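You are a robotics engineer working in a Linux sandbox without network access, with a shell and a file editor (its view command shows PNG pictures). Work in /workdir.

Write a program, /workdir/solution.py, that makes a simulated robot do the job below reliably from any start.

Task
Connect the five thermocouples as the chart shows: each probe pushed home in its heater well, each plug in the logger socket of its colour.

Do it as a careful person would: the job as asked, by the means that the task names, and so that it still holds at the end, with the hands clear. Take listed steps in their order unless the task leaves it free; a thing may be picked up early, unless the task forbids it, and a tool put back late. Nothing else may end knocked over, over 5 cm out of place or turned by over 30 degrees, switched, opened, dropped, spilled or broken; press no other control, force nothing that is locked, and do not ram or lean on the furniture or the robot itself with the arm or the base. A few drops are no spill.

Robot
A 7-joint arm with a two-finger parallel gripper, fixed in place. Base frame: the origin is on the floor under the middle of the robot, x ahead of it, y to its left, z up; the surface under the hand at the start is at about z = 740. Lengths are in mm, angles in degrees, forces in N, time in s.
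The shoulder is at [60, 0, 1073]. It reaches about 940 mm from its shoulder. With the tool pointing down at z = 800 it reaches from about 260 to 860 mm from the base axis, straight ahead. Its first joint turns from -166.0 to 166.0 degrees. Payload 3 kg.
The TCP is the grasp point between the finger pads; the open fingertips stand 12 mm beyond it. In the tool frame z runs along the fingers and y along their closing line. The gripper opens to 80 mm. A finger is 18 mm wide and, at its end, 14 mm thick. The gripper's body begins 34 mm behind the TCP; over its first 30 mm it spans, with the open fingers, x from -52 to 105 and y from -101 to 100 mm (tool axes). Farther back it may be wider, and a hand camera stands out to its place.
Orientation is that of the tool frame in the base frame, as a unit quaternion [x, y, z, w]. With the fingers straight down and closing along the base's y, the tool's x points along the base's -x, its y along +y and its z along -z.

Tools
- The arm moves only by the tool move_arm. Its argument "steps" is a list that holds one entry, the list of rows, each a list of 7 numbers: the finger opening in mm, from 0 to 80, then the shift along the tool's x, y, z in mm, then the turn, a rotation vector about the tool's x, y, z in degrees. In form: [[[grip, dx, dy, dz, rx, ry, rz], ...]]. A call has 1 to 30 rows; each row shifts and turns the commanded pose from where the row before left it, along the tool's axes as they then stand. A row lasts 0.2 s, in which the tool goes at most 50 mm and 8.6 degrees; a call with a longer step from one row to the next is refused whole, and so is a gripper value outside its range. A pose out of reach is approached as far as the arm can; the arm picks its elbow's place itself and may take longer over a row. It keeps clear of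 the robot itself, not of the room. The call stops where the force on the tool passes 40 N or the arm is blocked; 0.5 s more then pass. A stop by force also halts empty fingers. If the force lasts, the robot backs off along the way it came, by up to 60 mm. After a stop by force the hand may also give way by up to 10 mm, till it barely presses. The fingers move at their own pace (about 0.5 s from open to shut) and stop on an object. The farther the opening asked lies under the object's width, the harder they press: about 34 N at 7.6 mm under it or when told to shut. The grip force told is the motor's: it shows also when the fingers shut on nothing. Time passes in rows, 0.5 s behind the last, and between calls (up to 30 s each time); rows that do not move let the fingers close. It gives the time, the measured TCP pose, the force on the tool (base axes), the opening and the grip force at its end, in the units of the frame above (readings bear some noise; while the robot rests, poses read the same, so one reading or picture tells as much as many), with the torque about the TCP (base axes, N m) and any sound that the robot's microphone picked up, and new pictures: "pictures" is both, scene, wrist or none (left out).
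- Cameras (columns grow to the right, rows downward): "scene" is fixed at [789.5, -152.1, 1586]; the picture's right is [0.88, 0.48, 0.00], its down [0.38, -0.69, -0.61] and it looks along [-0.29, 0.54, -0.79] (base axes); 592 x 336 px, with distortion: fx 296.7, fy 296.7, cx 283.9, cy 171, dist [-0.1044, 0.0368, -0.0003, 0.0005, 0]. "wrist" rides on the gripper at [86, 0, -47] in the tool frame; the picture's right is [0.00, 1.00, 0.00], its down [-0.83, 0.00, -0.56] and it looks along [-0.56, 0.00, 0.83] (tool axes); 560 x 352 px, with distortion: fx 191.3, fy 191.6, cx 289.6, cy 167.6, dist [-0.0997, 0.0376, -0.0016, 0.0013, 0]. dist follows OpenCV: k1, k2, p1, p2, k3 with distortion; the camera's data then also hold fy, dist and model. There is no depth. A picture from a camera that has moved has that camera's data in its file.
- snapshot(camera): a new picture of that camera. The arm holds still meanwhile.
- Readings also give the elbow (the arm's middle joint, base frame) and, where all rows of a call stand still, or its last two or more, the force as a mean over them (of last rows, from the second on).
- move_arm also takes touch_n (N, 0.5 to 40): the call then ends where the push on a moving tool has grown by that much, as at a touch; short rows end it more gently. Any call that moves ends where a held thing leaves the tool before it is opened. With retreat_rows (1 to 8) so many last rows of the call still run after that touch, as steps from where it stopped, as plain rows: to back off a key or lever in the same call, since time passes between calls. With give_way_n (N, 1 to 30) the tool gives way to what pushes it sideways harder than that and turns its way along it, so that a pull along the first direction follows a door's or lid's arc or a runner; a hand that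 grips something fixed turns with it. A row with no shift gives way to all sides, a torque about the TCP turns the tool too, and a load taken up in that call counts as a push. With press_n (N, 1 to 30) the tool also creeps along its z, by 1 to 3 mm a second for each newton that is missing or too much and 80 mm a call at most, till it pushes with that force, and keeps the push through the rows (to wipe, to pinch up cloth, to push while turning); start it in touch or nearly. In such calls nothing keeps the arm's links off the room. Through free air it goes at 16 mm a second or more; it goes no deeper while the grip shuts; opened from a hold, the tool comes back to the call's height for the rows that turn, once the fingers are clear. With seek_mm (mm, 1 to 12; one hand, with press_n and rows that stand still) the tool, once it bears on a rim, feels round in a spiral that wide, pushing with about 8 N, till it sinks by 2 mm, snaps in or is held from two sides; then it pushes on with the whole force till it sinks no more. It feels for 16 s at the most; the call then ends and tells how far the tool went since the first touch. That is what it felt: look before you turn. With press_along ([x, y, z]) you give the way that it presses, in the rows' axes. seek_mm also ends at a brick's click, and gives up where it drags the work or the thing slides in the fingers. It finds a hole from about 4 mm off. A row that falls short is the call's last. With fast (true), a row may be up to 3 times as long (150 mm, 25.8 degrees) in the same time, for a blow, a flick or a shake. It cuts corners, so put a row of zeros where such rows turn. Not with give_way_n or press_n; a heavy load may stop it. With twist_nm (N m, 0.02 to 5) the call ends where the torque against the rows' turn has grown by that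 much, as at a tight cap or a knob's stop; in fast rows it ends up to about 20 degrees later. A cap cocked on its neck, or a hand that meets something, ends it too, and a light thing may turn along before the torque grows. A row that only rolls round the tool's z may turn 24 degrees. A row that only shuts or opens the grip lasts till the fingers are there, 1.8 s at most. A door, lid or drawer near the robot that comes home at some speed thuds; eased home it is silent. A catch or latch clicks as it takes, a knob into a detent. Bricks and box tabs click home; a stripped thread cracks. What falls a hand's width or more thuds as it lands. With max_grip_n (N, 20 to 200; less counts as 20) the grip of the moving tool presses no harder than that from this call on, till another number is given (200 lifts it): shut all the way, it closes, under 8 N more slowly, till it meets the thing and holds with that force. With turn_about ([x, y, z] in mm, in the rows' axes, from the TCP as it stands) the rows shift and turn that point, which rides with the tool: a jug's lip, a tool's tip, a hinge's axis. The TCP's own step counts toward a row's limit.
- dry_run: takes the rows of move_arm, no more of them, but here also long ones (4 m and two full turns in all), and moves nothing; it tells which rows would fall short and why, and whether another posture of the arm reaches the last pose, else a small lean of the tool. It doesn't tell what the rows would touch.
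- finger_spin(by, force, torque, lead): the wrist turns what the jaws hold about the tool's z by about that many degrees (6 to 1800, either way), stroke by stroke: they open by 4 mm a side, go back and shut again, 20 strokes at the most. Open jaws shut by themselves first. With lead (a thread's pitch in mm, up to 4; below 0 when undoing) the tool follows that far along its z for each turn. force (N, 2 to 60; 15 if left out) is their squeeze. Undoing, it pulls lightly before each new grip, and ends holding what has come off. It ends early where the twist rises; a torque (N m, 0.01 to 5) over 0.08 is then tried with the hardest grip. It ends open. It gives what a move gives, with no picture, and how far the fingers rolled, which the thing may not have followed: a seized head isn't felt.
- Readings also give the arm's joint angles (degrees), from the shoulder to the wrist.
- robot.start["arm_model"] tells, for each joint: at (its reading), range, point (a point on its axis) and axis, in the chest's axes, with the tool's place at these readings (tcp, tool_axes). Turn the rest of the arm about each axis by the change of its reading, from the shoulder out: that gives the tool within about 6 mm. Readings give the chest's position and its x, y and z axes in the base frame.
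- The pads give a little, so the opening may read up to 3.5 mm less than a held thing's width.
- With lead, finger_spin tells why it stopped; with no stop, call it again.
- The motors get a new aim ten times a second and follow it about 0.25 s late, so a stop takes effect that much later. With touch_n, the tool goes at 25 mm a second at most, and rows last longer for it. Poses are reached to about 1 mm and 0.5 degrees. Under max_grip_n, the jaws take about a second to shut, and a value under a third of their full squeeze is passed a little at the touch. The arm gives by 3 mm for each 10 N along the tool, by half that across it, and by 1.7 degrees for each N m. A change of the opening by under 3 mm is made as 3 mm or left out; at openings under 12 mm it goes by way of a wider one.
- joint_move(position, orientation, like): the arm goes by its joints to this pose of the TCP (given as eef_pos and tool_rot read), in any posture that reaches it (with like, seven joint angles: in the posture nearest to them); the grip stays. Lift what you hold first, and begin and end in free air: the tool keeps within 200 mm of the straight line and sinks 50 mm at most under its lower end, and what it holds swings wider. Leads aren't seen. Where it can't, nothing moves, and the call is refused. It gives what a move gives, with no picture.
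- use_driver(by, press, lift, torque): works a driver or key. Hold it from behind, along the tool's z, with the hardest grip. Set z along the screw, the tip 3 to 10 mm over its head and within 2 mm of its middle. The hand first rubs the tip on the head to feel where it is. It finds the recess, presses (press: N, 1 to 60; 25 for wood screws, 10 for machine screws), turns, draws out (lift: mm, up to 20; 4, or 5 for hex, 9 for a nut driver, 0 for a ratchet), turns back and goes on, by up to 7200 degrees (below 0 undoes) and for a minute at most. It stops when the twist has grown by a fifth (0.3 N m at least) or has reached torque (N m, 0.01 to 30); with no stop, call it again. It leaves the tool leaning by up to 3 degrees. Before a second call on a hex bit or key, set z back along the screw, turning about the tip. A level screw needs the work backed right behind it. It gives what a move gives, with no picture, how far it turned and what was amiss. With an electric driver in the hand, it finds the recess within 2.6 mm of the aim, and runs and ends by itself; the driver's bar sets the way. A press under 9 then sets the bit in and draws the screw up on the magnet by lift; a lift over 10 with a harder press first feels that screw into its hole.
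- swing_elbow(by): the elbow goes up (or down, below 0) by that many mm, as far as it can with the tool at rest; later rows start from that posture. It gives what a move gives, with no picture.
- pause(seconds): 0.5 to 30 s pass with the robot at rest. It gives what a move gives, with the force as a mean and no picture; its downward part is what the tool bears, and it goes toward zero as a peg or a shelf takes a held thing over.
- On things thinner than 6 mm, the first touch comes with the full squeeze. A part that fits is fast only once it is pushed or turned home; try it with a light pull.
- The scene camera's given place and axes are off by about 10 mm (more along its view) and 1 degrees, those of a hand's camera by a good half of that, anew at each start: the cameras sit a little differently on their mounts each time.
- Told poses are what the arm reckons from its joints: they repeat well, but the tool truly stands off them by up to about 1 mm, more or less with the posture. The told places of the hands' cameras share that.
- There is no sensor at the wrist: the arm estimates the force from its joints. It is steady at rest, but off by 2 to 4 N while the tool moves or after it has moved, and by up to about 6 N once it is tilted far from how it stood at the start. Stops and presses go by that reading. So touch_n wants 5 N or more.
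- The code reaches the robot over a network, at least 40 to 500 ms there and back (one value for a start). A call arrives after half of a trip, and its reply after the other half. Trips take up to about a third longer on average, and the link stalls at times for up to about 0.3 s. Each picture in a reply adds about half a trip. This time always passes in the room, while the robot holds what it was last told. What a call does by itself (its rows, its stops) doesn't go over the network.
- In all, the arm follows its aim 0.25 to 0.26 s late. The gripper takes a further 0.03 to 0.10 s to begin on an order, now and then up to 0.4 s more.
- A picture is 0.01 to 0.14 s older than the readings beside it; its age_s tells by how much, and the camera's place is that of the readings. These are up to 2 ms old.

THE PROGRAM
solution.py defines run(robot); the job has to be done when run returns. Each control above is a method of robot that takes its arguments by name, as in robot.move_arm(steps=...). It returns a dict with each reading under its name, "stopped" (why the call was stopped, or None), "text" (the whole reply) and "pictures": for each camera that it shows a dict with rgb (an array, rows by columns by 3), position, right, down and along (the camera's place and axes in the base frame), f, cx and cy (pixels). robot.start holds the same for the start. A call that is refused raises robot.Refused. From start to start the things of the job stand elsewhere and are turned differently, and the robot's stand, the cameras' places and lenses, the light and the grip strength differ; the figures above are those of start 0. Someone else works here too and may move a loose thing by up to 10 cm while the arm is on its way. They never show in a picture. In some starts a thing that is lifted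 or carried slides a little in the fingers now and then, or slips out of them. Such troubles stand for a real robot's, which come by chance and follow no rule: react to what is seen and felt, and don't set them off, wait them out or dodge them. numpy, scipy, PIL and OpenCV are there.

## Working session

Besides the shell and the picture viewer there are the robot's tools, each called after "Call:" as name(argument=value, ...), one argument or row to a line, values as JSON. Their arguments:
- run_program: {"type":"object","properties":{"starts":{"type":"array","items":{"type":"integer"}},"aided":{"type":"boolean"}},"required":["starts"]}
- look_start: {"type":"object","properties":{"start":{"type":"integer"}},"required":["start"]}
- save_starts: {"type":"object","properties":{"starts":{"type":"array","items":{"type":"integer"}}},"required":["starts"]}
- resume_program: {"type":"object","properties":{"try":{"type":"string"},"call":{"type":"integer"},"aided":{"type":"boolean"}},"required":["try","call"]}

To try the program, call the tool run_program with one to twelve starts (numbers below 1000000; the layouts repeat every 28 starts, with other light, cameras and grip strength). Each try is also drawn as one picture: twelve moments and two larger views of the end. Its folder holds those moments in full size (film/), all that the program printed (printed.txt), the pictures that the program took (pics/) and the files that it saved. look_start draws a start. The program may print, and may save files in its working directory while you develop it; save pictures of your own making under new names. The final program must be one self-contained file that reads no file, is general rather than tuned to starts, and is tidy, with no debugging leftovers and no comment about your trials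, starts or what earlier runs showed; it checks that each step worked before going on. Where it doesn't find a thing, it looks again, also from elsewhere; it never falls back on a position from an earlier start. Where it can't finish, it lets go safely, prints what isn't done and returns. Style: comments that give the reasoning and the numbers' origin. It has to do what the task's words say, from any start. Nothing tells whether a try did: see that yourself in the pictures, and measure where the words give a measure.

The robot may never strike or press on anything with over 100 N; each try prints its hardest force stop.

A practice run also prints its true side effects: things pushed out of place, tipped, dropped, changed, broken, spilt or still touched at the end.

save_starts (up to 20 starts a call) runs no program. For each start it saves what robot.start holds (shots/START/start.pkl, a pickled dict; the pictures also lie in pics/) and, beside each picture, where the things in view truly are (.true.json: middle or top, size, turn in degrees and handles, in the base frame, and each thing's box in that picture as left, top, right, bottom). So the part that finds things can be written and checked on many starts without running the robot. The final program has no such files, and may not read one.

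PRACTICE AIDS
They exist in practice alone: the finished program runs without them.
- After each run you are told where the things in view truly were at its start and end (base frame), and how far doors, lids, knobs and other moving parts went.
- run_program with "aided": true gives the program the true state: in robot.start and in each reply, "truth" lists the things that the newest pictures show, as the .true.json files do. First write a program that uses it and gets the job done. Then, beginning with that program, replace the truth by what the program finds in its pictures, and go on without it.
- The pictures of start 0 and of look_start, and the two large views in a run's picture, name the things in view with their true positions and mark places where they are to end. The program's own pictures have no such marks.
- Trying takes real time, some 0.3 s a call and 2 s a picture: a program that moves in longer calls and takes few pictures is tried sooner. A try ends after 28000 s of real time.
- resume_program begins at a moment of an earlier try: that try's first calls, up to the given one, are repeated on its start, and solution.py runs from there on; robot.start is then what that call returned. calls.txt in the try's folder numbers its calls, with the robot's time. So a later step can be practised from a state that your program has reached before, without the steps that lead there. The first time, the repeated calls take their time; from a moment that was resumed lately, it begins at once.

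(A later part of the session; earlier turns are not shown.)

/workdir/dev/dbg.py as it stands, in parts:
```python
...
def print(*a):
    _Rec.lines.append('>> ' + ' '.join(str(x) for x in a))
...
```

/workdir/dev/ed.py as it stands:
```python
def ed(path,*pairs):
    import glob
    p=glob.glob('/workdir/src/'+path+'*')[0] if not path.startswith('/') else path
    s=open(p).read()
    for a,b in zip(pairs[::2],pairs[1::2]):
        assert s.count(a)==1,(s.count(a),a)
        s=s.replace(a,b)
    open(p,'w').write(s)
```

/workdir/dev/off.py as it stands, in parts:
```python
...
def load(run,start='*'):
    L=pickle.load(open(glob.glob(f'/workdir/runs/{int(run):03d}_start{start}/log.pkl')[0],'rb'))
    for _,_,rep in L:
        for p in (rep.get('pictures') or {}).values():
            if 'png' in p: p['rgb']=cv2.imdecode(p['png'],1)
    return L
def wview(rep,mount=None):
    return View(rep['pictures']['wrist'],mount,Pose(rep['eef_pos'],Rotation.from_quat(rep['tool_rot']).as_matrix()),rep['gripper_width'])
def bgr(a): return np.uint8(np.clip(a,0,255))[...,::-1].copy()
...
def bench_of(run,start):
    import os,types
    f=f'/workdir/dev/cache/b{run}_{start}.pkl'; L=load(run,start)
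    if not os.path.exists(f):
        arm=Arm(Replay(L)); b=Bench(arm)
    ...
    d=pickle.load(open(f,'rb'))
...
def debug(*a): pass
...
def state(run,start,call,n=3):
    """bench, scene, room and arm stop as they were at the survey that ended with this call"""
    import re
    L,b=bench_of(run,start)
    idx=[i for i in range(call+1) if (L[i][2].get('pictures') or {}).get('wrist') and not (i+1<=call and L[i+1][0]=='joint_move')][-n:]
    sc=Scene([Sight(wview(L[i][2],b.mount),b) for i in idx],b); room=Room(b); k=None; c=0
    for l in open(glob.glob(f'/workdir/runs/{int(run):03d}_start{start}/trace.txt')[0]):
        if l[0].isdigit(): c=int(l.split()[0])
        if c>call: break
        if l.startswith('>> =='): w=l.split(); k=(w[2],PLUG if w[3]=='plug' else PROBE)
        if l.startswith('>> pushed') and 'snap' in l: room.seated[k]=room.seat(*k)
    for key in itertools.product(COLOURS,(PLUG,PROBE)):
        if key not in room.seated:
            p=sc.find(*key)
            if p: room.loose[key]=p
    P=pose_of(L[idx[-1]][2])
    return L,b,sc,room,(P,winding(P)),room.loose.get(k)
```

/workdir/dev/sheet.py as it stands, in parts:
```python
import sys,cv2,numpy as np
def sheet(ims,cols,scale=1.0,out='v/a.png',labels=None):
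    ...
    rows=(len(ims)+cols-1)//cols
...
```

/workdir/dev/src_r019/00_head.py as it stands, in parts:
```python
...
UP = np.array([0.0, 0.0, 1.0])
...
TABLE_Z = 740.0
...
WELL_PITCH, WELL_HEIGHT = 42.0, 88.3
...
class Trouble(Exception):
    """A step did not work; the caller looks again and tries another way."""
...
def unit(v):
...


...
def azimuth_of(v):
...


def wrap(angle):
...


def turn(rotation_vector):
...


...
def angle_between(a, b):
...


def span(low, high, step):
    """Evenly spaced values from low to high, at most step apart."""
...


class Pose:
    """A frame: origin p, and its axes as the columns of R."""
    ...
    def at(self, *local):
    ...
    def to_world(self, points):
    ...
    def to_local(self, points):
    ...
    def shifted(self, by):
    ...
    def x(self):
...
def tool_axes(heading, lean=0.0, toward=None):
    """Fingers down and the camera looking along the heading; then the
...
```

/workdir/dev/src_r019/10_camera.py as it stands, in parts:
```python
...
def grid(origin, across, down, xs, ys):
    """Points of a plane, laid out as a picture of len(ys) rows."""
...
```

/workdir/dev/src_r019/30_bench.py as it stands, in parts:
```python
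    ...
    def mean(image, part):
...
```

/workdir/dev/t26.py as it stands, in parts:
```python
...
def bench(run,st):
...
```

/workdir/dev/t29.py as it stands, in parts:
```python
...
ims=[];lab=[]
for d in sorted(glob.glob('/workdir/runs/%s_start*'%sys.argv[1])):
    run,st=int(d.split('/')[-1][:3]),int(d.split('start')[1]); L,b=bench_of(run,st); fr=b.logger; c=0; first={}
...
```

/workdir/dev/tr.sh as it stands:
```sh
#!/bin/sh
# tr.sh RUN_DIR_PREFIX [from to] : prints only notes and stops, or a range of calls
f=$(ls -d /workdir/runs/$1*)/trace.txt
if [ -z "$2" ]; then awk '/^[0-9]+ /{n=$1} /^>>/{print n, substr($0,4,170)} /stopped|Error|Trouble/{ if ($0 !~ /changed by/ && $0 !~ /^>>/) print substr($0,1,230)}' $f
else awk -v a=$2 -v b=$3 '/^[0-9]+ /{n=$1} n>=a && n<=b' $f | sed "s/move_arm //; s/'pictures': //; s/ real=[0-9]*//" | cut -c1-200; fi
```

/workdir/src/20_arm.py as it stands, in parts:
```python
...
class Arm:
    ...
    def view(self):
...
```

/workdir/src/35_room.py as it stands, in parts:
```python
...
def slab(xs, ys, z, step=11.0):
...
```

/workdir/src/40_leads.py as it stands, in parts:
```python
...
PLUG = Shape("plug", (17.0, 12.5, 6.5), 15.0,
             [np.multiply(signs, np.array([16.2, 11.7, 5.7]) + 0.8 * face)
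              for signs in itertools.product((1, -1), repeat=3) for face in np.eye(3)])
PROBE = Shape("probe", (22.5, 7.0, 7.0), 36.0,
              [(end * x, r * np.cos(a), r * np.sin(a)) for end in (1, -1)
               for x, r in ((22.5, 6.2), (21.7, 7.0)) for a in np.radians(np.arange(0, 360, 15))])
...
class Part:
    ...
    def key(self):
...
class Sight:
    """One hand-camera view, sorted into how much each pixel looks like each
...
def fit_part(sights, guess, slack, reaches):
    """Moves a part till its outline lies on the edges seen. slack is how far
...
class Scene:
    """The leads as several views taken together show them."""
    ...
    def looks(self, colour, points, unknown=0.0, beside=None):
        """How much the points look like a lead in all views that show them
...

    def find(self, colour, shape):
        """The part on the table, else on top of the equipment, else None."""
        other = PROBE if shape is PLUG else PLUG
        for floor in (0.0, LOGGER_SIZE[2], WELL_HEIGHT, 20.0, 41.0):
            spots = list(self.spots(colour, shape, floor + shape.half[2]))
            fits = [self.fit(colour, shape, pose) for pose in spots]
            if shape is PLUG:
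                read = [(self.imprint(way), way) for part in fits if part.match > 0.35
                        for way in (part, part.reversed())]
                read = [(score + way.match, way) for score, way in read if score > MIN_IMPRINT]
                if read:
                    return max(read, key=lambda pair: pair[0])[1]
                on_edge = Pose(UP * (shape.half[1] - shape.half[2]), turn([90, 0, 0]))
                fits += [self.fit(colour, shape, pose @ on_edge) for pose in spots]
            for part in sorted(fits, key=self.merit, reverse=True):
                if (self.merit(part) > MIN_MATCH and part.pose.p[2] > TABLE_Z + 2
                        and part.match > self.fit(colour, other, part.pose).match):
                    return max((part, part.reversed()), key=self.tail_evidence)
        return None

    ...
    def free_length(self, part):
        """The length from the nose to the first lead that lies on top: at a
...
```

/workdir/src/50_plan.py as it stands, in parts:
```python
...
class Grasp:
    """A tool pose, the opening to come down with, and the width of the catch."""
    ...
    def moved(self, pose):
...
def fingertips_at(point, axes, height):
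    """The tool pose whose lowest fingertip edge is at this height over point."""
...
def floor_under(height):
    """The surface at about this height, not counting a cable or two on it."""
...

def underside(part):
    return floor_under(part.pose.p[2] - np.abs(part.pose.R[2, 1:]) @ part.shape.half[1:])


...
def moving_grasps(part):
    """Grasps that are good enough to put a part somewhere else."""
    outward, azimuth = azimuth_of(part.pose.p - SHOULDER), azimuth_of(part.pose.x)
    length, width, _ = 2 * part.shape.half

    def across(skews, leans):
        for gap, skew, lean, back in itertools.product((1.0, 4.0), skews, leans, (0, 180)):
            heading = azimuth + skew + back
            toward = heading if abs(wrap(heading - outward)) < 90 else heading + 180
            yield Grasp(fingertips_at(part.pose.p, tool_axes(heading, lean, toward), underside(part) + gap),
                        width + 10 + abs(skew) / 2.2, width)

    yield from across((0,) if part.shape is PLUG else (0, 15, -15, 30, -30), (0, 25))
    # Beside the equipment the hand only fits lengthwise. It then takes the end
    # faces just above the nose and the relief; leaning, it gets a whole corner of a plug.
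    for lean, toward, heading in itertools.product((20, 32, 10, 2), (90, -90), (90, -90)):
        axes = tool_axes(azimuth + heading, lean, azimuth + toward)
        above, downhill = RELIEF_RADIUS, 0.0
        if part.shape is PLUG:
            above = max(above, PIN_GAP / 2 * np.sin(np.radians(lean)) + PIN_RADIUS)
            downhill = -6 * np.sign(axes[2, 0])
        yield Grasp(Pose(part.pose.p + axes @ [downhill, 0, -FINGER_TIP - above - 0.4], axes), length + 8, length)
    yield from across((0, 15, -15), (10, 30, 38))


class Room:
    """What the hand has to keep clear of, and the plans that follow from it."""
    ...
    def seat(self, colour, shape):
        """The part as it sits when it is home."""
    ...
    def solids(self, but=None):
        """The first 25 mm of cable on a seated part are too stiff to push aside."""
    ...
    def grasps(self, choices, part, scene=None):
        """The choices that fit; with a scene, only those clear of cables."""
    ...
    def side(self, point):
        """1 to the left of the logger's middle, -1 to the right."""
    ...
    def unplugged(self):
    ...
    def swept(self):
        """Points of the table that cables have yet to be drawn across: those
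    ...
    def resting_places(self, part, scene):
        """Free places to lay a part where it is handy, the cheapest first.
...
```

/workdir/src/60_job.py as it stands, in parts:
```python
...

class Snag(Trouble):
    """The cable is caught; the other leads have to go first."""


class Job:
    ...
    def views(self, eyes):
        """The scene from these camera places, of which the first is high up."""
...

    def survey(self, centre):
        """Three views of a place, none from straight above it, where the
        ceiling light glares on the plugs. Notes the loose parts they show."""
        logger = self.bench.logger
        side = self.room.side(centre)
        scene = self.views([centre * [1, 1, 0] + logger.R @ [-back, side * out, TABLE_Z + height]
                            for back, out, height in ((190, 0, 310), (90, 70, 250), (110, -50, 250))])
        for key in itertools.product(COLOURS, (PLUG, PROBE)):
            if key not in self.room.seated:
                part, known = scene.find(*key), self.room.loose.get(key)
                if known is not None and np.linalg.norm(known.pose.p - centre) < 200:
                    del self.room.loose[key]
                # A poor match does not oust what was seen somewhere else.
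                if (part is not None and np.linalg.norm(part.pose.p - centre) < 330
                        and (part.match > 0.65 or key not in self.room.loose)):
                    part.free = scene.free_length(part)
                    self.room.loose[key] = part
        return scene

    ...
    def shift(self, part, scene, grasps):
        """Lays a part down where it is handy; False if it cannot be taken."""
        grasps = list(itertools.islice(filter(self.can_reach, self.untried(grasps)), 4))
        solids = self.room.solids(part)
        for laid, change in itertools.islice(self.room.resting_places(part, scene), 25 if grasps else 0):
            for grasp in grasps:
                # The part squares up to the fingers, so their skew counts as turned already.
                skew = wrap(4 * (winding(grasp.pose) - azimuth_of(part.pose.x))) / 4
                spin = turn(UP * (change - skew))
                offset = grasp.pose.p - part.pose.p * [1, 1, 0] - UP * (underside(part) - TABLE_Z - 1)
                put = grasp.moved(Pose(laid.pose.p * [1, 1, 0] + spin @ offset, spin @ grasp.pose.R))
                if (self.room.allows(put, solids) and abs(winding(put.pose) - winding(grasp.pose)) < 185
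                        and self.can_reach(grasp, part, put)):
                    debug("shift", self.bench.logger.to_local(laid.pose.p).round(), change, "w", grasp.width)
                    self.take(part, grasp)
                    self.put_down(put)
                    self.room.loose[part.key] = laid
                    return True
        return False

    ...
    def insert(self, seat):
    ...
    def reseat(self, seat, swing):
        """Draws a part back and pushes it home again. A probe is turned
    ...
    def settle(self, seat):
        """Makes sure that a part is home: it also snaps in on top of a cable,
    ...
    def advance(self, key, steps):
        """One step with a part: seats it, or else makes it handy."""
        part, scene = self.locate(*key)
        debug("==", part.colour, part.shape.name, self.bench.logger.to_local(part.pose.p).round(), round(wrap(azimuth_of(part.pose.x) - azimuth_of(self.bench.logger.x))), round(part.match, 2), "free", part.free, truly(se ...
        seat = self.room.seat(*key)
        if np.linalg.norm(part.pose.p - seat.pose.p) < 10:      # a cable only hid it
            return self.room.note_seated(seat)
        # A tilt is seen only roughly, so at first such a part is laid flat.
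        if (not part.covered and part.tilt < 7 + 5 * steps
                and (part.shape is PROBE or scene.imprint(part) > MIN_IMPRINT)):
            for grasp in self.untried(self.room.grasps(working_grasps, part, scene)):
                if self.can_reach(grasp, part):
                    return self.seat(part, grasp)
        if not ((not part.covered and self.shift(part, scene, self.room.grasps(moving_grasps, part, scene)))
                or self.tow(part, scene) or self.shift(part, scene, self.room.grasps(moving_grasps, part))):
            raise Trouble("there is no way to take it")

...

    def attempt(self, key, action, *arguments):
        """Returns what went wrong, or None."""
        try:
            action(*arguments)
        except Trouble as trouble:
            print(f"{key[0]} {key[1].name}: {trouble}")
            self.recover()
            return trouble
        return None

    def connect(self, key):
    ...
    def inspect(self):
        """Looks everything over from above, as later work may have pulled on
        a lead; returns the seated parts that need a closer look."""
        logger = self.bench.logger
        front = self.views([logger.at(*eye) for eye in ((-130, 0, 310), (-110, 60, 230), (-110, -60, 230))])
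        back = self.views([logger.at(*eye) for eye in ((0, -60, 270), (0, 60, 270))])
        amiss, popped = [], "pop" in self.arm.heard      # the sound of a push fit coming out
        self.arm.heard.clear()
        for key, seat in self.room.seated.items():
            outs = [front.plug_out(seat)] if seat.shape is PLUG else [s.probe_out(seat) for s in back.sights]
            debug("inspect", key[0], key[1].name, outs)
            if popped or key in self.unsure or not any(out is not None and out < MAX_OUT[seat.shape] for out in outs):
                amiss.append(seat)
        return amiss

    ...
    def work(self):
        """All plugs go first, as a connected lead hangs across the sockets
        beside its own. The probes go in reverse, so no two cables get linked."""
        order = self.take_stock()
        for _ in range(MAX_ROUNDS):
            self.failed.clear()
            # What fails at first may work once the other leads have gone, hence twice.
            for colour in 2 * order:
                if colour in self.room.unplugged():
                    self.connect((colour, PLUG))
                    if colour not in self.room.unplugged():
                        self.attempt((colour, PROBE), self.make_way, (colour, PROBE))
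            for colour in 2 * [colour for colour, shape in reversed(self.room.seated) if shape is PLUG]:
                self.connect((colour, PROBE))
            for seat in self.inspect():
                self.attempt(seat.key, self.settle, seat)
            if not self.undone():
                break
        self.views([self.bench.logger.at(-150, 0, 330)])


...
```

```bash
cd /workdir/dev && cat > t28.py <<'E'
from off import *
# parking places: t28.py run:start:call:colour
ims=[];lab=[]
for a in sys.argv[1:]:
    run,st,c,col=a.split(':'); L,b,sc,room,here,_=state(int(run),int(st),int(c)); p=room.loose[(col,PROBE)]; fr=b.logger
    P=list(itertools.islice(room.resting_places(p,sc),3))
    print(a,fr.to_local(p.pose.p).round(),room.unplugged(),'gap',room.swept().query(p.pose.to_world([[0,0,0],[55,0,0]]))[0].round(),'free',sc.free_length(p),'grasps',len(list(room.grasps(moving_grasps,p,sc))),[(fr.to_local(l.pose.p)[:2].round().tolist(),round(wrap(azimuth_of(l.pose.x)-azimuth_of(fr.x)))) for l,ch in P])
    s=room.side(p.pose.p); im=bgr(sc.sights[0].view.at(grid(fr.at(0,s*130,6),-fr.y,-fr.x,span(-340,340,1.1),span(-220,220,1.1))))
    px=lambda q:tuple(np.int32([(340-(fr.to_local(q)[1]-s*130))/1.1,(220-fr.to_local(q)[0])/1.1]))
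    for l,ch in P[:1]: cv2.arrowedLine(im,px(l.tail),px(l.pose.at(58,0,0)),(0,255,0),2)
    ims.append(im); lab.append(a)
sheet(ims,3,1,labels=lab)
E
rm -f ../v/a.png; timeout 500 python3 t28.py 20:25:145:orange 20:19:106:orange 20:24:94:black 20:18:130:purple 19:4:85:orange 18:7:103:purple 20:6:182:purple 19:13:137:purple 18:7:103:purple
```

```text
20:25:145:orange [ 22. 294.   7.] ['yellow', 'blue'] gap [773. 821.] free 143.0 grasps 37 [([-80.0, 160.0], -30), ([-80.0, 180.0], 0), ([-80.0, 180.0], -15)]
20:19:106:orange [ 91. 263.   7.] ['yellow', 'blue'] gap [826. 870.] free 104.0 grasps 30 [([-80.0, 140.0], -4), ([-80.0, 260.0], 131), ([-80.0, 260.0], 116)]
20:24:94:black [-16. 228.   7.] ['yellow', 'orange', 'blue'] gap [2. 4.] free 200.0 grasps 30 [([-120.0, 320.0], 8), ([-120.0, 220.0], -82), ([-120.0, 240.0], -82)]
20:18:130:purple [  82. -219.    7.] ['yellow', 'orange'] gap [816. 859.] free 157.0 grasps 12 [([20.0, -360.0], -6), ([0.0, -360.0], -6), ([-80.0, -300.0], 9)]
19:4:85:orange [ 22. 297.   7.] ['yellow', 'blue'] gap [757. 801.] free 158.0 grasps 34 [([-120.0, 260.0], 82), ([-120.0, 240.0], 82), ([-120.0, 240.0], 67)]
18:7:103:purple [  17. -231.    7.] ['yellow'] gap [688. 722.] free 103.0 grasps 39 [([140.0, -240.0], 32), ([160.0, -260.0], 17), ([140.0, -240.0], 47)]
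20:6:182:purple [  78. -333.    7.] ['yellow'] gap [51. 58.] free 200.0 grasps 70 [([80.0, -380.0], -35), ([20.0, -360.0], -20), ([60.0, -380.0], -35)]
19:13:137:purple [  44. -239.    7.] ['yellow'] gap [816. 864.] free 200.0 grasps 41 [([-60.0, -180.0], 30), ([-60.0, -180.0], 15), ([-60.0, -180.0], 45)]
18:7:103:purple [  17. -231.    7.] ['yellow'] gap [688. 722.] free 103.0 grasps 39 [([140.0, -240.0], 32), ([160.0, -260.0], 17), ([140.0, -240.0], 47)]
```

View /workdir/v/a.png

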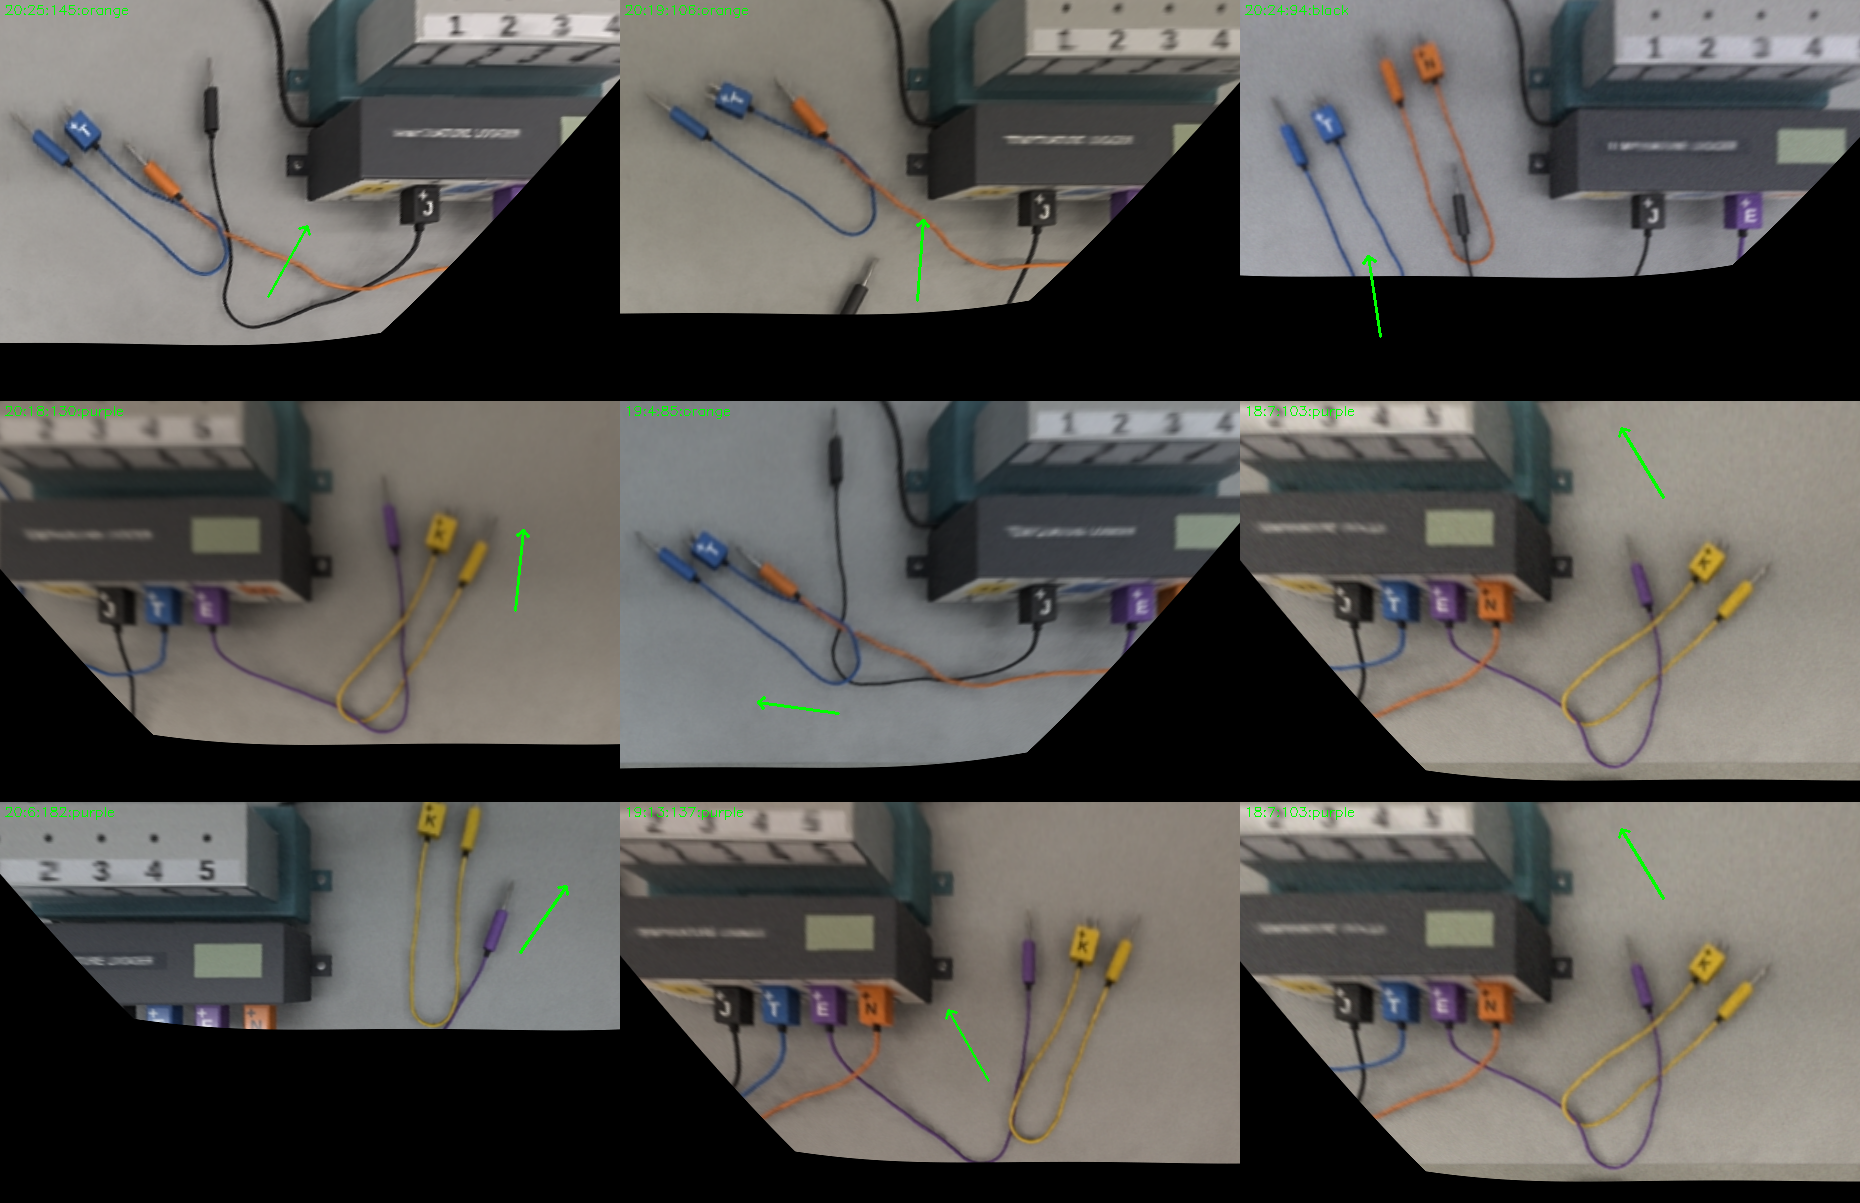

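```bash
cd /workdir/dev && ./tr.sh 020_start25 95 141 | grep -E '>>|touch_n.: (22|35)' | sed 's/q=\[[^]]*\]//; s/t=[0-9.]* //' | cut -c1-150; echo; ./tr.sh 020_start25 186 207 | grep -E '>>|touch_n.: (22|35)' | sed 's/q=\[[^]]*\]//; s/t=[0-9.]* //' | cut -c1-150;  echo; ./tr.sh 020_start18 164 235 | grep -E '>>' | head -22 | cut -c1-90
```

```text
>> held T[ 0  0 -4] y-78.0 t98
>> held T[ 0  1 -4] y-45.0 t99
>> entered 0 0 4.4 [0.1 0.8 0.7]
>> entered -2 0 4.5 [-0.7  0.8 -1.7]
>> entered 2 0 2.2 [ 2.2 -0.2  1.5]
>> entered -4 0 2.2 [-2.2  0.6  0.6]
>> entered 4 0 2.4 [ 2.3  2.1 -0.5]
>> entered -4.5 0 5.3 [-1.8  1.  -1. ]
118 n=24 {'both', 'touch_n': 22} p=[516.8, 355.2, 774.8] F=[-2.1, 0.5, -3.6] w=24.1   stopped in row 6: the force on the tool changed by as much as wa
>> pushed 9.4 [-1.1  1.8 -3.6] 
119 n=24 {'both', 'touch_n': 35} p=[519.5, 357.5, 772.7] F=[-1.8, -0.8, -0.6] w=24.7   stopped in row 12: the force on the tool changed by as much as 
>> pushed 5.9 [-1.8  0.7 -0.6] 
>> entered -6 0 5.9 [1.1 2.4 0.6]
123 n=23 {'both', 'touch_n': 22} p=[518.1, 355.7, 780.6] F=[-0.2, 1.4, 1.5] w=24.1   stopped in row 7: the force on the tool changed by as much as was
>> pushed 8.9 [0.8 1.1 1.5] 
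124 n=23 {'both', 'touch_n': 35} p=[519.5, 357.2, 777.5] F=[-1.4, -1.9, 1.1] w=24.1   stopped in row 11: the force on the tool changed by as much as w
>> pushed 6.8 [-2.3 -0.4  1.1] 
>> entered 6 0 8.8 [-1.6  2.4 -0.5]
128 n=21 {'both', 'touch_n': 22} p=[525.5, 363.8, 783.4] F=[-1.1, 2.3, 0.8] w=24.1   stopped in row 10: the force on the tool changed by as much as wa
>> pushed 0.6 [0.8 2.4 0.8] 
129 n=17 {'both', 'touch_n': 35} p=[527.0, 365.3, 784.3] F=[-0.4, 0.6, 2.4] w=24.1   stopped in row 8: the force on the tool changed by as much as was
>> pushed -1.6 [0.1 0.7 2.4] 
>> out 4.5 T[-3  1  0] y-45.0 t91
>> entered 0 0 8.7 [-3.9  1.6  1.2]
140 n=21 {'both', 'touch_n': 22} p=[529.4, 367.4, 783.1] F=[0.1, -0.9, 2.0] w=24.1  snap stopped in row 14: the force on the tool changed by as much a
>> pushed -4.9 [-0.6 -0.7  2. ] snap

>> held T[1 0 0] y-13.0 t90
>> held T[1 0 0] y-45.0 t93
>> entered 0 0 5.8 [-0.7 -0.7 -2.2]
194 n=23 {'both', 'touch_n': 22} p=[389.1, 493.3, 782.1] F=[0.7, 1.3, -2.4] w=24.1   stopped in row 10: the force on the tool changed by as much as wa
>> pushed 4.6 [ 1.4  0.4 -2.4] 
195 n=20 {'both', 'touch_n': 35} p=[391.1, 495.3, 782.3] F=[-1.1, 1.1, 1.2] w=24.1   stopped in row 10: the force on the tool changed by as much as wa
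>> pushed 1.8 [-0.   1.6  1.2] 
>> out 3.5 T[-1  1 -1] y-45.0 t91
>> entered 0 0 7.6 [-2.2  1.5  1.4]
206 n=21 {'both', 'touch_n': 22} p=[395.3, 499.5, 783.4] F=[-1.4, -1.7, -0.5] w=24.1  snap stopped in row 12: the force on the tool changed by as much
>> pushed -3.4 [-2.2 -0.2 -0.5] snap

>> == orange probe [ 42. 262.  10.] 57 0.87 free 200.0 T[ 0 -1 -3] y11.0 t90
>> hover 0.86 [ 1.1 -0.8 -0. ] -0.6
>> held T[1 0 4] y20.0 t90
>> held T[1 1 4] y139.0 t7
>> entered 0 0 0.1 [1.7 1.3 0.9]
>> entered -2 0 -0.1 [0.3 1.4 0.4]
>> entered 2 0 0.0 [1.  1.1 0.6]
>> entered -4 0 -0.0 [2.  1.1 0.9]
>> entered 4 0 -0.0 [1.9 1.6 1.5]
>> entered -4.5 0 0.0 [0.8 0.4 2.3]
>> entered -6 0 0.2 [0.  0.9 1.9]
>> entered 6 0 0.1 [2.1 0.4 0.7]
>> entered -1 1.7 -0.0 [2.4 0.3 2. ]
>> entered -1 -1.7 -0.1 [0.4 2.1 0.7]
>> entered 1 1.7 -0.1 [-0.9  1.7  1.8]
>> entered 1 -1.7 0.1 [1.3 2.5 1.6]
>> entered -8 0 -0.1 [1.7 1.9 1.6]
>> entered 8 0 20.2 [-1.4 -0.3 -2. ]
>> pushed 0.3 [-1.   2.4  2.3] snap
>> out 0.2 T[0 1 0] y138.0 t0
>> == yellow probe [  19. -280.    7.] -58 0.86 free 149.0 T[0 1 0] y-103.0 t90
>> hover 0.85 [-0.5 -0.3  0.1] 0.1
```

```bash
cd /workdir/dev && cp -r ../src src_r020 && cat > /tmp/e.py <<'E'
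import sys; sys.path.insert(0,'/workdir/dev')
from ed import ed
ed('50', '''def underside(part):
    return floor_under(part.pose.p[2] - np.abs(part.pose.R[2, 1:]) @ part.shape.half[1:])
''', '''def underside(part, ahead=0.0):
    return floor_under(part.pose.at(ahead, 0, 0)[2] - np.abs(part.pose.R[2, 1:]) @ part.shape.half[1:])
''',
'''    def across(skews, leans):
        for gap, skew, lean, back in itertools.product((1.0, 4.0), skews, leans, (0, 180)):
            heading = azimuth + skew + back
            toward = heading if abs(wrap(heading - outward)) < 90 else heading + 180
            yield Grasp(fingertips_at(part.pose.p, tool_axes(heading, lean, toward), underside(part) + gap),
                        width + 10 + abs(skew) / 2.2, width)
''', '''    def across(skews, leans, places=(0,)):
        for gap, skew, lean, ahead, back in itertools.product((1.0, 4.0), skews, leans, places, (0, 180)):
            heading = azimuth + skew + back
            axes = tool_axes(heading, lean, heading if abs(wrap(heading - outward)) < 90 else heading + 180)
            yield Grasp(fingertips_at(part.pose.at(ahead, 0, 0), axes, underside(part, ahead) + gap),
                        width + 10 + abs(skew) / 2.2, width)
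''',
'''    yield from across((0, 15, -15), (10, 30, 38))
''', '''    yield from across((0, 15, -15), (10, 30, 38))
    # A part that leans on something may offer no more than one end.
    yield from across((0, 15, -15, 30, -30), (0, 20, -20, 38, -38), (0.4 * length, -0.4 * length))
''')
ed('60', '''                spin = turn(UP * (change - skew))
                offset = grasp.pose.p - part.pose.p * [1, 1, 0] - UP * (underside(part) - TABLE_Z - 1)
                put = grasp.moved(Pose(laid.pose.p * [1, 1, 0] + spin @ offset, spin @ grasp.pose.R))
''', '''                middle = laid.pose.p * [1, 1, 0] + UP * (part.pose.p[2] - underside(part) + TABLE_Z + 1)
                put = grasp.moved(Pose(middle, turn(UP * (change - skew)) @ levelling) @ grasp.pose.shifted(-part.pose.p))
''',
'''        solids = self.room.solids(part)
        for laid, change in''', '''        solids = self.room.solids(part)
        levelling = turn(unit(np.cross(UP, part.pose.x)) * (90 - angle_between(part.pose.x, UP)))
        for laid, change in''',
'''class Snag(Trouble):
    """The cable is caught; the other leads have to go first."""
''', '''class Snag(Trouble):
    """The lead is caught or hemmed in; the others have to go first."""
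''',
'raise Trouble("there is no way to take it")', 'raise Snag("there is no way to take it")',
'''    def attempt(self, key, action, *arguments):''', '''    def clear_well(self, key):
        """The loop of a seated probe may have fallen across this well, where the
        handle would pin it down. Turning that probe swings the loop aside."""
        heater, foot = self.bench.heater, self.room.seat(*key).pose.at(PROBE.half[0], 0, 0)
        # What the handle and, on its way in from the front, the tip pass through.
        space = foot + np.concatenate([slab((-10 - max(z - 10, 0), 10), (-9, 9), z, 1.5) for z in span(2, 36, 2)]) @ heater.R.T
        for other in [seat for seat in self.room.seated.values() if seat.shape is PROBE]:
            while abs(heater.y @ (other.pose.p - foot)) < 1.5 * WELL_PITCH and self.swings.get(other.key):
                inside = self.over_heater().looks(other.colour, space) > 0.33
                debug("well", key[0], other.colour, inside.sum(), inside.any() and ((space[inside] - foot) @ heater.R).mean(0).round())
                if inside.sum() < 12:
                    break
                self.reseat(other, self.swings[other.key].pop(0))
                self.settle(other)

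    def attempt(self, key, action, *arguments):''',
'''    def survey(self, centre):''', '''    def over_heater(self):
        return self.views([self.bench.logger.at(0, v, 270) for v in (-60, 60)])

    def survey(self, centre):''',
'''        back = self.views([logger.at(*eye) for eye in ((0, -60, 270), (0, 60, 270))])
''', '''        back = self.over_heater()
''',
'''                self.connect((colour, PROBE))
''', '''                if (colour, PROBE) not in self.room.seated:
                    self.attempt((colour, PROBE), self.clear_well, (colour, PROBE))
                    self.connect((colour, PROBE))
''')
E
python3 /tmp/e.py && cat > t30.py <<'E'
from off import *
for a in sys.argv[1:]:
    run,st,c=map(int,a.split(':')); L,b,sc,room,here,p=state(run,st,c); fr=b.logger
    print(a,p.colour,fr.to_local(p.pose.p).round(),round(p.tilt))
    for s in (sc,None):
        G=list(room.grasps(moving_grasps,p,s)); print(len(G),[(p.pose.to_local(g.pose.p).round().tolist(),round(angle_between(g.pose.z,-UP)),round(angle_between(g.pose.z,p.pose.x)),round(g.opening)) for g in G[:6]])
    print([(fr.to_local(l.pose.p)[:2].round().tolist(),ch) for l,ch in itertools.islice(room.resting_places(p,sc),3)])
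E
timeout 300 python3 t30.py 20:25:287 20:24:244
```

```text
20:25:287 orange [-13. 131.  29.] 11
42 [([17.0, -0.0, 6.0], 0, 79, 24), ([17.0, -0.0, 6.0], 0, 79, 24), ([18.0, -0.0, 9.0], 20, 99, 24), ([18.0, -0.0, 9.0], 20, 99, 24), ([20.0, -0.0, 10.0], 38, 117, 24), ([20.0, -0.0, 10.0], 38, 117, 24)]
42 [([17.0, -0.0, 6.0], 0, 79, 24), ([17.0, -0.0, 6.0], 0, 79, 24), ([18.0, -0.0, 9.0], 20, 99, 24), ([18.0, -0.0, 9.0], 20, 99, 24), ([20.0, -0.0, 10.0], 38, 117, 24), ([20.0, -0.0, 10.0], 38, 117, 24)]
[([-60.0, 260.0], np.float64(15.0)), ([-80.0, 260.0], np.float64(30.0)), ([-80.0, 260.0], np.float64(15.0))]
20:24:244 black [-49. 118.  27.] 25
41 [([-3.0, -0.0, 6.0], 0, 65, 38), ([-3.0, -0.0, 6.0], 0, 65, 38), ([-4.0, -0.0, 9.0], 0, 65, 38), ([-4.0, -0.0, 9.0], 0, 65, 38), ([15.0, -0.0, 6.0], 0, 65, 24), ([15.0, -0.0, 6.0], 0, 65, 24)]
41 [([-3.0, -0.0, 6.0], 0, 65, 38), ([-3.0, -0.0, 6.0], 0, 65, 38), ([-4.0, -0.0, 9.0], 0, 65, 38), ([-4.0, -0.0, 9.0], 0, 65, 38), ([15.0, -0.0, 6.0], 0, 65, 24), ([15.0, -0.0, 6.0], 0, 65, 24)]
[([-120.0, 220.0], np.float64(0.0)), ([-100.0, 240.0], np.float64(0.0)), ([-120.0, 220.0], np.float64(15.0))]
```

```bash
cd /workdir/dev && cat > t31.py <<'E'
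from off import *
import re
for d in sorted(glob.glob('/workdir/runs/%s_start*'%sys.argv[1])):
    run,st=int(d.split('/')[-1][:3]),int(d.split('start')[1]); c=0; cases={}
    for l in open(d+'/trace.txt'):
        if l[0].isdigit(): c=int(l.split()[0])
        if l.startswith('>> =='):
            w=l.replace('[',' ').replace(']',' ').split(); m=re.search(r' t(\d+)$',l.strip())
            if m and (abs(int(m[1])-90)>4 or float(w[6])>12): cases.setdefault((w[2],w[3],int(m[1])),c)
    if not cases: continue
    L,b=bench_of(run,st)
    for (col,sh,t),call in cases.items():
        idx=[i for i in range(call+1) if (L[i][2].get('pictures') or {}).get('wrist') and not (i+1<=call and L[i+1][0]=='joint_move')][-3:]
        sc=Scene([Sight(wview(L[i][2],b.mount),b) for i in idx],b); p=sc.find(col,PLUG if sh=='plug' else PROBE)
        if p is None: continue
        q=fit_part(sc.sights,p,(4,4,4,6 if sh=='plug' else .01,25,6),(3,2,1.5))
        print(run,st,call,col,sh,t,'|',*[f"{angle_between(x.pose.x,-UP):.0f} z{x.pose.p[2]-740:.1f} m{x.match:.2f} |" for x in (p,q)])
E
timeout 500 python3 t31.py '0[12][890]' 2>&1 | tail -30
```

```text
18 3 244 orange probe 128 | 122 z29.5 m0.89 | 131 z30.7 m0.89 |
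18 4 214 orange probe 78 | 86 z18.1 m0.90 | 77 z18.2 m0.91 |
18 8 242 orange plug 84 | 90 z6.5 m0.87 | 83 z9.2 m0.88 |
18 8 269 orange plug 81 | 79 z12.4 m0.86 | 79 z13.1 m0.87 |
18 8 383 orange probe 95 | 93 z9.9 m0.91 | 93 z9.8 m0.91 |
18 8 411 orange probe 91 | 88 z12.8 m0.71 | 87 z12.9 m0.71 |
18 8 428 orange probe 96 | 94 z10.5 m0.75 | 94 z10.5 m0.75 |
19 15 163 purple plug 84 | 90 z6.5 m0.83 | 91 z7.2 m0.84 |
19 16 150 yellow plug 80 | 90 z6.5 m0.81 | 82 z10.1 m0.83 |
19 16 177 yellow plug 72 | 77 z11.3 m0.82 | 76 z11.5 m0.82 |
19 18 55 blue plug 84 | 90 z6.5 m0.79 | 86 z8.7 m0.81 |
19 18 82 blue plug 71 | 83 z9.5 m0.79 | 76 z11.0 m0.79 |
19 19 152 blue plug 74 | 90 z6.5 m0.84 | 74 z8.7 m0.88 |
19 19 214 blue plug 66 | 79 z11.7 m0.84 | 69 z12.6 m0.86 |
19 25 233 orange probe 83 | 85 z11.7 m0.93 | 83 z11.8 m0.93 |
20 24 244 black probe 63 | 65 z26.6 m0.85 | 63 z26.8 m0.85 |
20 25 287 orange probe 60 | 79 z29.2 m0.86 | 68 z32.8 m0.90 |
```

```bash
cd /workdir/dev && cat > /tmp/e.py <<'E'
import sys; sys.path.insert(0,'/workdir/dev')
from ed import ed
ed('40', '''    def find(self, colour, shape):''', '''    def settled(self, part):
        """A part with its tilt fitted freely; it may be propped up by its cable or by what it lies on."""
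        free = part
        for _ in range(3):
            free = fit_part(self.sights, free, (4, 4, 4, 4 if part.shape is PLUG else 0.01, 25, 6), (3, 2, 1.5))
        return free

    def find(self, colour, shape):''')
E
python3 /tmp/e.py && cat > t31.py <<'E'
from off import *
import re
R=[]
for d in sorted(glob.glob('/workdir/runs/%s_start*'%sys.argv[1])):
    run,st=int(d.split('/')[-1][:3]),int(d.split('start')[1]); c=0; cases={}
    for l in open(d+'/trace.txt'):
        if l[0].isdigit(): c=int(l.split()[0])
        if l.startswith('>> =='):
            w=l.replace('[',' ').replace(']',' ').split(); m=re.search(r' t(\d+)$',l.strip())
            if m: cases.setdefault((w[2],w[3],int(m[1])),c)
    L,b=bench_of(run,st)
    for (col,sh,t),call in cases.items():
        idx=[i for i in range(call+1) if (L[i][2].get('pictures') or {}).get('wrist') and not (i+1<=call and L[i+1][0]=='joint_move')][-3:]
        sc=Scene([Sight(wview(L[i][2],b.mount),b) for i in idx],b); p=sc.find(col,PLUG if sh=='plug' else PROBE)
        if p is None: continue
        q=sc.settled(p)
        R.append((run,st,call,col,sh,t,*[v for x in (p,q) for v in (angle_between(x.pose.x,-UP),x.pose.p[2]-740,x.match,angle_between(x.pose.y,UP))]))
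pickle.dump(R,open('cache/tilt%s.pkl'%sys.argv[2],'wb'))
E
(timeout 560 python3 t31.py '018' a & timeout 560 python3 t31.py '019' b; wait) 2>&1 | tail -5; python3 - <<'E'
import pickle,numpy as np
R=sum((pickle.load(open(f'/workdir/dev/cache/tilt{k}.pkl','rb')) for k in 'ab'),[])
for sh in ('plug','probe'):
  for col in ('black','yellow','orange','blue','purple'):
    A=np.array([r[5:] for r in R if r[4]==sh and r[3]==col and abs(r[5]-90)<3]); e=A[:,5]-A[:,0]
    print(sh,col,len(A),'pitch err %.1f sd %.1f max %.1f'%(e.mean(),e.std(),abs(e).max()),'z %.1f..%.1f'%(A[:,6].min(),A[:,6].max()),'roll max %.1f'%abs(A[:,8]-90).max(),'gain max %.3f'%(A[:,7]-A[:,3]).max())
for r in R:
    if abs(r[5]-90)>=3 or abs(r[10]-90)>4: print(*r[:6],np.round(r[6:],2).tolist())
E
```

```text
plug black 19 pitch err -1.8 sd 1.3 max 3.9 z 4.1..5.7 roll max 4.0 gain max 0.003
plug yellow 18 pitch err -1.2 sd 1.5 max 3.4 z 6.8..9.3 roll max 8.3 gain max 0.009
plug orange 18 pitch err -1.9 sd 1.2 max 3.7 z 6.6..9.8 roll max 5.4 gain max 0.003
plug blue 18 pitch err -6.7 sd 4.5 max 10.6 z 5.5..7.6 roll max 10.8 gain max 0.012
plug purple 19 pitch err -8.1 sd 3.7 max 11.5 z 6.0..7.1 roll max 14.2 gain max 0.013
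probe black 13 pitch err -0.8 sd 1.1 max 3.1 z 4.8..6.9 roll max 0.0 gain max 0.002
probe yellow 18 pitch err -1.2 sd 2.8 max 5.6 z 7.4..9.2 roll max 0.1 gain max 0.006
probe orange 19 pitch err -2.3 sd 2.7 max 5.4 z 7.4..12.9 roll max 0.1 gain max 0.005
probe blue 18 pitch err 0.9 sd 6.7 max 11.9 z 5.8..9.4 roll max 0.5 gain max 0.020
probe purple 17 pitch err -7.7 sd 1.5 max 11.1 z 6.2..7.7 roll max 0.4 gain max 0.024
18 0 54 purple plug 90 [90.0, 6.5, 0.89, 90.0, 79.99, 6.5, 0.9, 84.62]
18 0 107 blue plug 90 [90.0, 6.5, 0.89, 90.0, 83.28, 6.8, 0.9, 90.85]
18 0 139 yellow probe 90 [90.0, 7.0, 0.92, 90.0, 95.57, 8.58, 0.92, 89.89]
18 0 195 purple probe 90 [90.0, 7.0, 0.93, 90.0, 81.19, 7.22, 0.94, 89.76]
18 1 37 purple plug 90 [90.0, 6.5, 0.85, 90.0, 80.52, 6.09, 0.86, 90.19]
18 1 90 blue plug 90 [90.0, 6.5, 0.84, 90.0, 81.49, 6.49, 0.85, 89.69]
18 1 124 yellow probe 90 [90.0, 7.0, 0.9, 90.0, 94.61, 9.05, 0.9, 89.92]
18 1 211 purple probe 90 [90.0, 7.0, 0.9, 90.0, 82.4, 6.99, 0.91, 89.98]
18 2 56 purple plug 90 [90.0, 6.5, 0.89, 90.0, 81.85, 6.66, 0.89, 88.98]
18 2 121 blue plug 90 [90.0, 6.5, 0.89, 90.0, 82.83, 6.54, 0.89, 89.95]
18 2 191 blue probe 90 [90.0, 7.0, 0.92, 90.0, 96.61, 7.2, 0.93, 90.17]
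18 2 219 orange probe 89 [90.0, 7.0, 0.92, 90.0, 85.39, 8.6, 0.93, 90.07]
18 2 255 purple probe 90 [90.0, 7.0, 0.93, 90.0, 85.03, 6.51, 0.94, 89.95]
18 3 56 purple plug 90 [90.0, 6.5, 0.87, 90.0, 80.29, 6.73, 0.87, 87.08]
18 3 126 blue plug 90 [90.0, 6.5, 0.84, 90.0, 81.02, 6.5, 0.85, 85.25]
18 3 222 blue probe 90 [90.0, 7.0, 0.9, 90.0, 82.62, 7.53, 0.9, 90.07]
18 3 244 orange probe 128 [121.75, 29.49, 0.89, 89.95, 131.62, 30.76, 0.89, 89.59]
18 3 318 purple probe 90 [90.0, 7.0, 0.91, 90.0, 83.61, 6.25, 0.92, 89.95]
18 4 52 purple plug 90 [90.0, 6.5, 0.86, 90.0, 81.29, 6.14, 0.87, 88.72]
18 4 161 yellow probe 90 [90.0, 7.0, 0.9, 90.0, 85.44, 9.12, 0.9, 89.94]
18 4 196 blue probe 90 [90.0, 7.0, 0.89, 90.0, 96.9, 5.82, 0.9, 90.17]
18 4 214 orange probe 78 [86.11, 18.15, 0.9, 90.06, 73.06, 18.72, 0.91, 91.17]
18 4 284 purple probe 90 [90.0, 7.0, 0.91, 90.0, 81.8, 7.13, 0.92, 89.84]
18 6 54 purple plug 90 [90.0, 6.5, 0.87, 90.0, 80.5, 6.96, 0.88, 89.17]
18 6 119 blue plug 90 [90.0, 6.5, 0.86, 90.0, 82.81, 6.98, 0.87, 88.73]
18 6 263 purple probe 90 [90.0, 7.0, 0.92, 90.0, 83.06, 6.9, 0.92, 89.95]
18 7 54 purple plug 90 [90.0, 6.5, 0.85, 90.0, 78.54, 7.03, 0.86, 90.55]
18 7 86 blue plug 90 [90.0, 6.5, 0.84, 90.0, 80.63, 7.02, 0.85, 88.91]
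18 7 119 yellow probe 90 [90.0, 7.0, 0.89, 90.0, 85.61, 9.11, 0.89, 89.93]
18 7 155 orange probe 90 [90.0, 7.0, 0.89, 90.0, 84.99, 8.76, 0.9, 90.1]
18 7 192 purple probe 90 [90.0, 7.0, 0.89, 90.0, 80.55, 6.88, 0.91, 89.79]
18 8 38 blue plug 90 [90.0, 6.5, 0.87, 90.0, 82.03, 6.41, 0.87, 91.96]
18 8 111 purple plug 90 [90.0, 6.5, 0.87, 90.0, 79.99, 6.98, 0.87, 89.39]
18 8 181 purple probe 90 [90.0, 7.0, 0.91, 90.0, 82.37, 6.58, 0.92, 89.96]
18 8 242 orange plug 84 [90.0, 6.5, 0.87, 90.0, 82.56, 9.3, 0.88, 87.48]
18 8 269 orange plug 81 [79.15, 12.36, 0.86, 93.48, 81.02, 12.69, 0.87, 105.92]
18 8 366 orange probe 90 [90.0, 7.0, 0.9, 90.0, 84.94, 8.54, 0.91, 90.08]
18 8 383 orange probe 95 [93.16, 9.89, 0.91, 90.1, 93.39, 9.82, 0.91, 90.11]
18 8 428 orange probe 96 [93.96, 10.53, 0.75, 90.01, 94.42, 10.51, 0.75, 90.01]
18 8 475 blue probe 90 [90.0, 7.0, 0.87, 90.0, 79.52, 9.45, 0.87, 90.4]
19 13 67 purple plug 90 [90.0, 6.5, 0.87, 90.0, 80.4, 7.0, 0.87, 90.23]
19 13 120 blue plug 90 [90.0, 6.5, 0.85, 90.0, 81.24, 6.99, 0.85, 87.6]
19 13 222 purple probe 90 [90.0, 7.0, 0.91, 90.0, 83.43, 6.65, 0.92, 89.96]
19 15 21 black plug 89 [90.0, 6.5, 0.74, 90.0, 85.1, 5.23, 0.74, 90.31]
19 15 129 blue plug 90 [90.0, 6.5, 0.83, 90.0, 80.24, 6.75, 0.83, 83.09]
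19 15 163 purple plug 84 [90.0, 6.5, 0.83, 90.0, 90.81, 7.41, 0.84, 104.25]
19 15 181 purple probe 90 [90.0, 7.0, 0.9, 90.0, 80.92, 6.4, 0.91, 89.72]
19 15 256 orange probe 90 [90.0, 7.0, 0.9, 90.0, 85.91, 8.17, 0.91, 90.05]
19 16 38 purple plug 90 [90.0, 6.5, 0.83, 90.0, 80.4, 6.97, 0.83, 89.59]
19 16 92 blue plug 90 [90.0, 6.5, 0.82, 90.0, 81.25, 6.08, 0.83, 89.29]
19 16 150 yellow plug 80 [90.0, 6.5, 0.81, 90.0, 81.65, 10.58, 0.83, 92.72]
19 16 177 yellow plug 72 [76.77, 11.32, 0.82, 93.05, 76.27, 11.49, 0.83, 93.33]
19 16 230 blue probe 90 [90.0, 7.0, 0.85, 90.0, 100.44, 7.58, 0.87, 90.43]
19 16 284 purple probe 90 [90.0, 7.0, 0.85, 90.0, 78.93, 7.73, 0.87, 89.56]
19 18 37 blue plug 90 [90.0, 6.5, 0.78, 90.0, 79.37, 7.64, 0.79, 90.64]
19 18 55 blue plug 84 [90.0, 6.5, 0.79, 90.0, 85.53, 9.32, 0.81, 72.99]
19 18 82 blue plug 71 [82.99, 9.48, 0.79, 80.77, 71.71, 11.52, 0.8, 74.87]
19 18 98 purple plug 90 [90.0, 6.5, 0.8, 90.0, 81.62, 6.95, 0.81, 88.68]
19 18 225 purple probe 90 [90.0, 7.0, 0.85, 90.0, 80.27, 6.19, 0.87, 89.76]
19 18 263 blue probe 90 [90.0, 7.0, 0.83, 90.0, 78.64, 7.71, 0.85, 90.41]
19 19 37 purple plug 90 [90.0, 6.5, 0.88, 90.0, 80.04, 6.82, 0.89, 90.31]
19 19 152 blue plug 74 [90.0, 6.5, 0.84, 90.0, 72.54, 8.98, 0.88, 85.94]
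19 19 214 blue plug 66 [79.35, 11.68, 0.84, 80.94, 68.47, 12.77, 0.86, 80.74]
19 19 286 orange probe 89 [90.0, 7.0, 0.92, 90.0, 85.94, 8.16, 0.92, 90.06]
19 19 321 purple probe 90 [90.0, 7.0, 0.92, 90.0, 82.12, 6.71, 0.93, 89.97]
19 24 53 purple plug 90 [90.0, 6.5, 0.83, 90.0, 81.21, 5.96, 0.84, 88.95]
19 24 88 blue plug 90 [90.0, 6.5, 0.81, 90.0, 79.49, 6.85, 0.82, 95.92]
19 24 164 blue probe 90 [90.0, 7.0, 0.85, 90.0, 94.76, 7.04, 0.85, 90.08]
19 24 182 orange probe 90 [90.0, 7.0, 0.88, 90.0, 84.65, 8.98, 0.88, 90.09]
19 24 218 purple probe 90 [90.0, 7.0, 0.86, 90.0, 83.11, 6.78, 0.88, 89.9]
19 25 55 purple plug 90 [90.0, 6.5, 0.91, 90.0, 82.34, 7.0, 0.92, 89.68]
19 25 106 blue plug 90 [90.0, 6.5, 0.91, 90.0, 79.73, 6.69, 0.92, 92.91]
19 25 197 blue probe 90 [90.0, 7.0, 0.93, 90.0, 96.79, 7.71, 0.94, 90.18]
19 25 233 orange probe 83 [84.69, 11.68, 0.93, 90.14, 82.03, 11.82, 0.93, 90.31]
19 25 306 purple probe 90 [90.0, 7.0, 0.93, 90.0, 84.16, 7.1, 0.94, 89.97]
19 4 53 purple plug 90 [90.0, 6.5, 0.86, 90.0, 80.29, 6.75, 0.87, 88.8]
19 4 158 yellow probe 90 [90.0, 7.0, 0.9, 90.0, 85.35, 7.45, 0.91, 89.94]
19 4 194 blue probe 90 [90.0, 7.0, 0.89, 90.0, 97.93, 7.3, 0.9, 90.23]
19 4 212 orange probe 90 [90.0, 7.0, 0.9, 90.0, 95.36, 7.79, 0.9, 90.09]
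19 4 247 purple probe 90 [90.0, 7.0, 0.9, 90.0, 82.19, 7.15, 0.92, 89.87]
19 8 38 purple plug 90 [90.0, 6.5, 0.86, 90.0, 80.67, 6.99, 0.87, 90.82]
19 8 100 blue plug 90 [90.0, 6.5, 0.86, 90.0, 81.4, 7.04, 0.87, 93.04]
19 8 173 blue probe 90 [90.0, 7.0, 0.9, 90.0, 83.35, 7.03, 0.91, 90.13]
19 9 55 purple plug 90 [90.0, 6.5, 0.82, 90.0, 80.47, 6.9, 0.82, 85.77]
19 9 108 blue plug 90 [90.0, 6.5, 0.82, 90.0, 82.69, 6.64, 0.83, 90.24]
19 9 203 blue probe 90 [90.0, 7.0, 0.86, 90.0, 101.95, 9.01, 0.87, 90.55]
19 9 286 purple probe 90 [90.0, 7.0, 0.87, 90.0, 83.47, 7.39, 0.88, 89.95]
```

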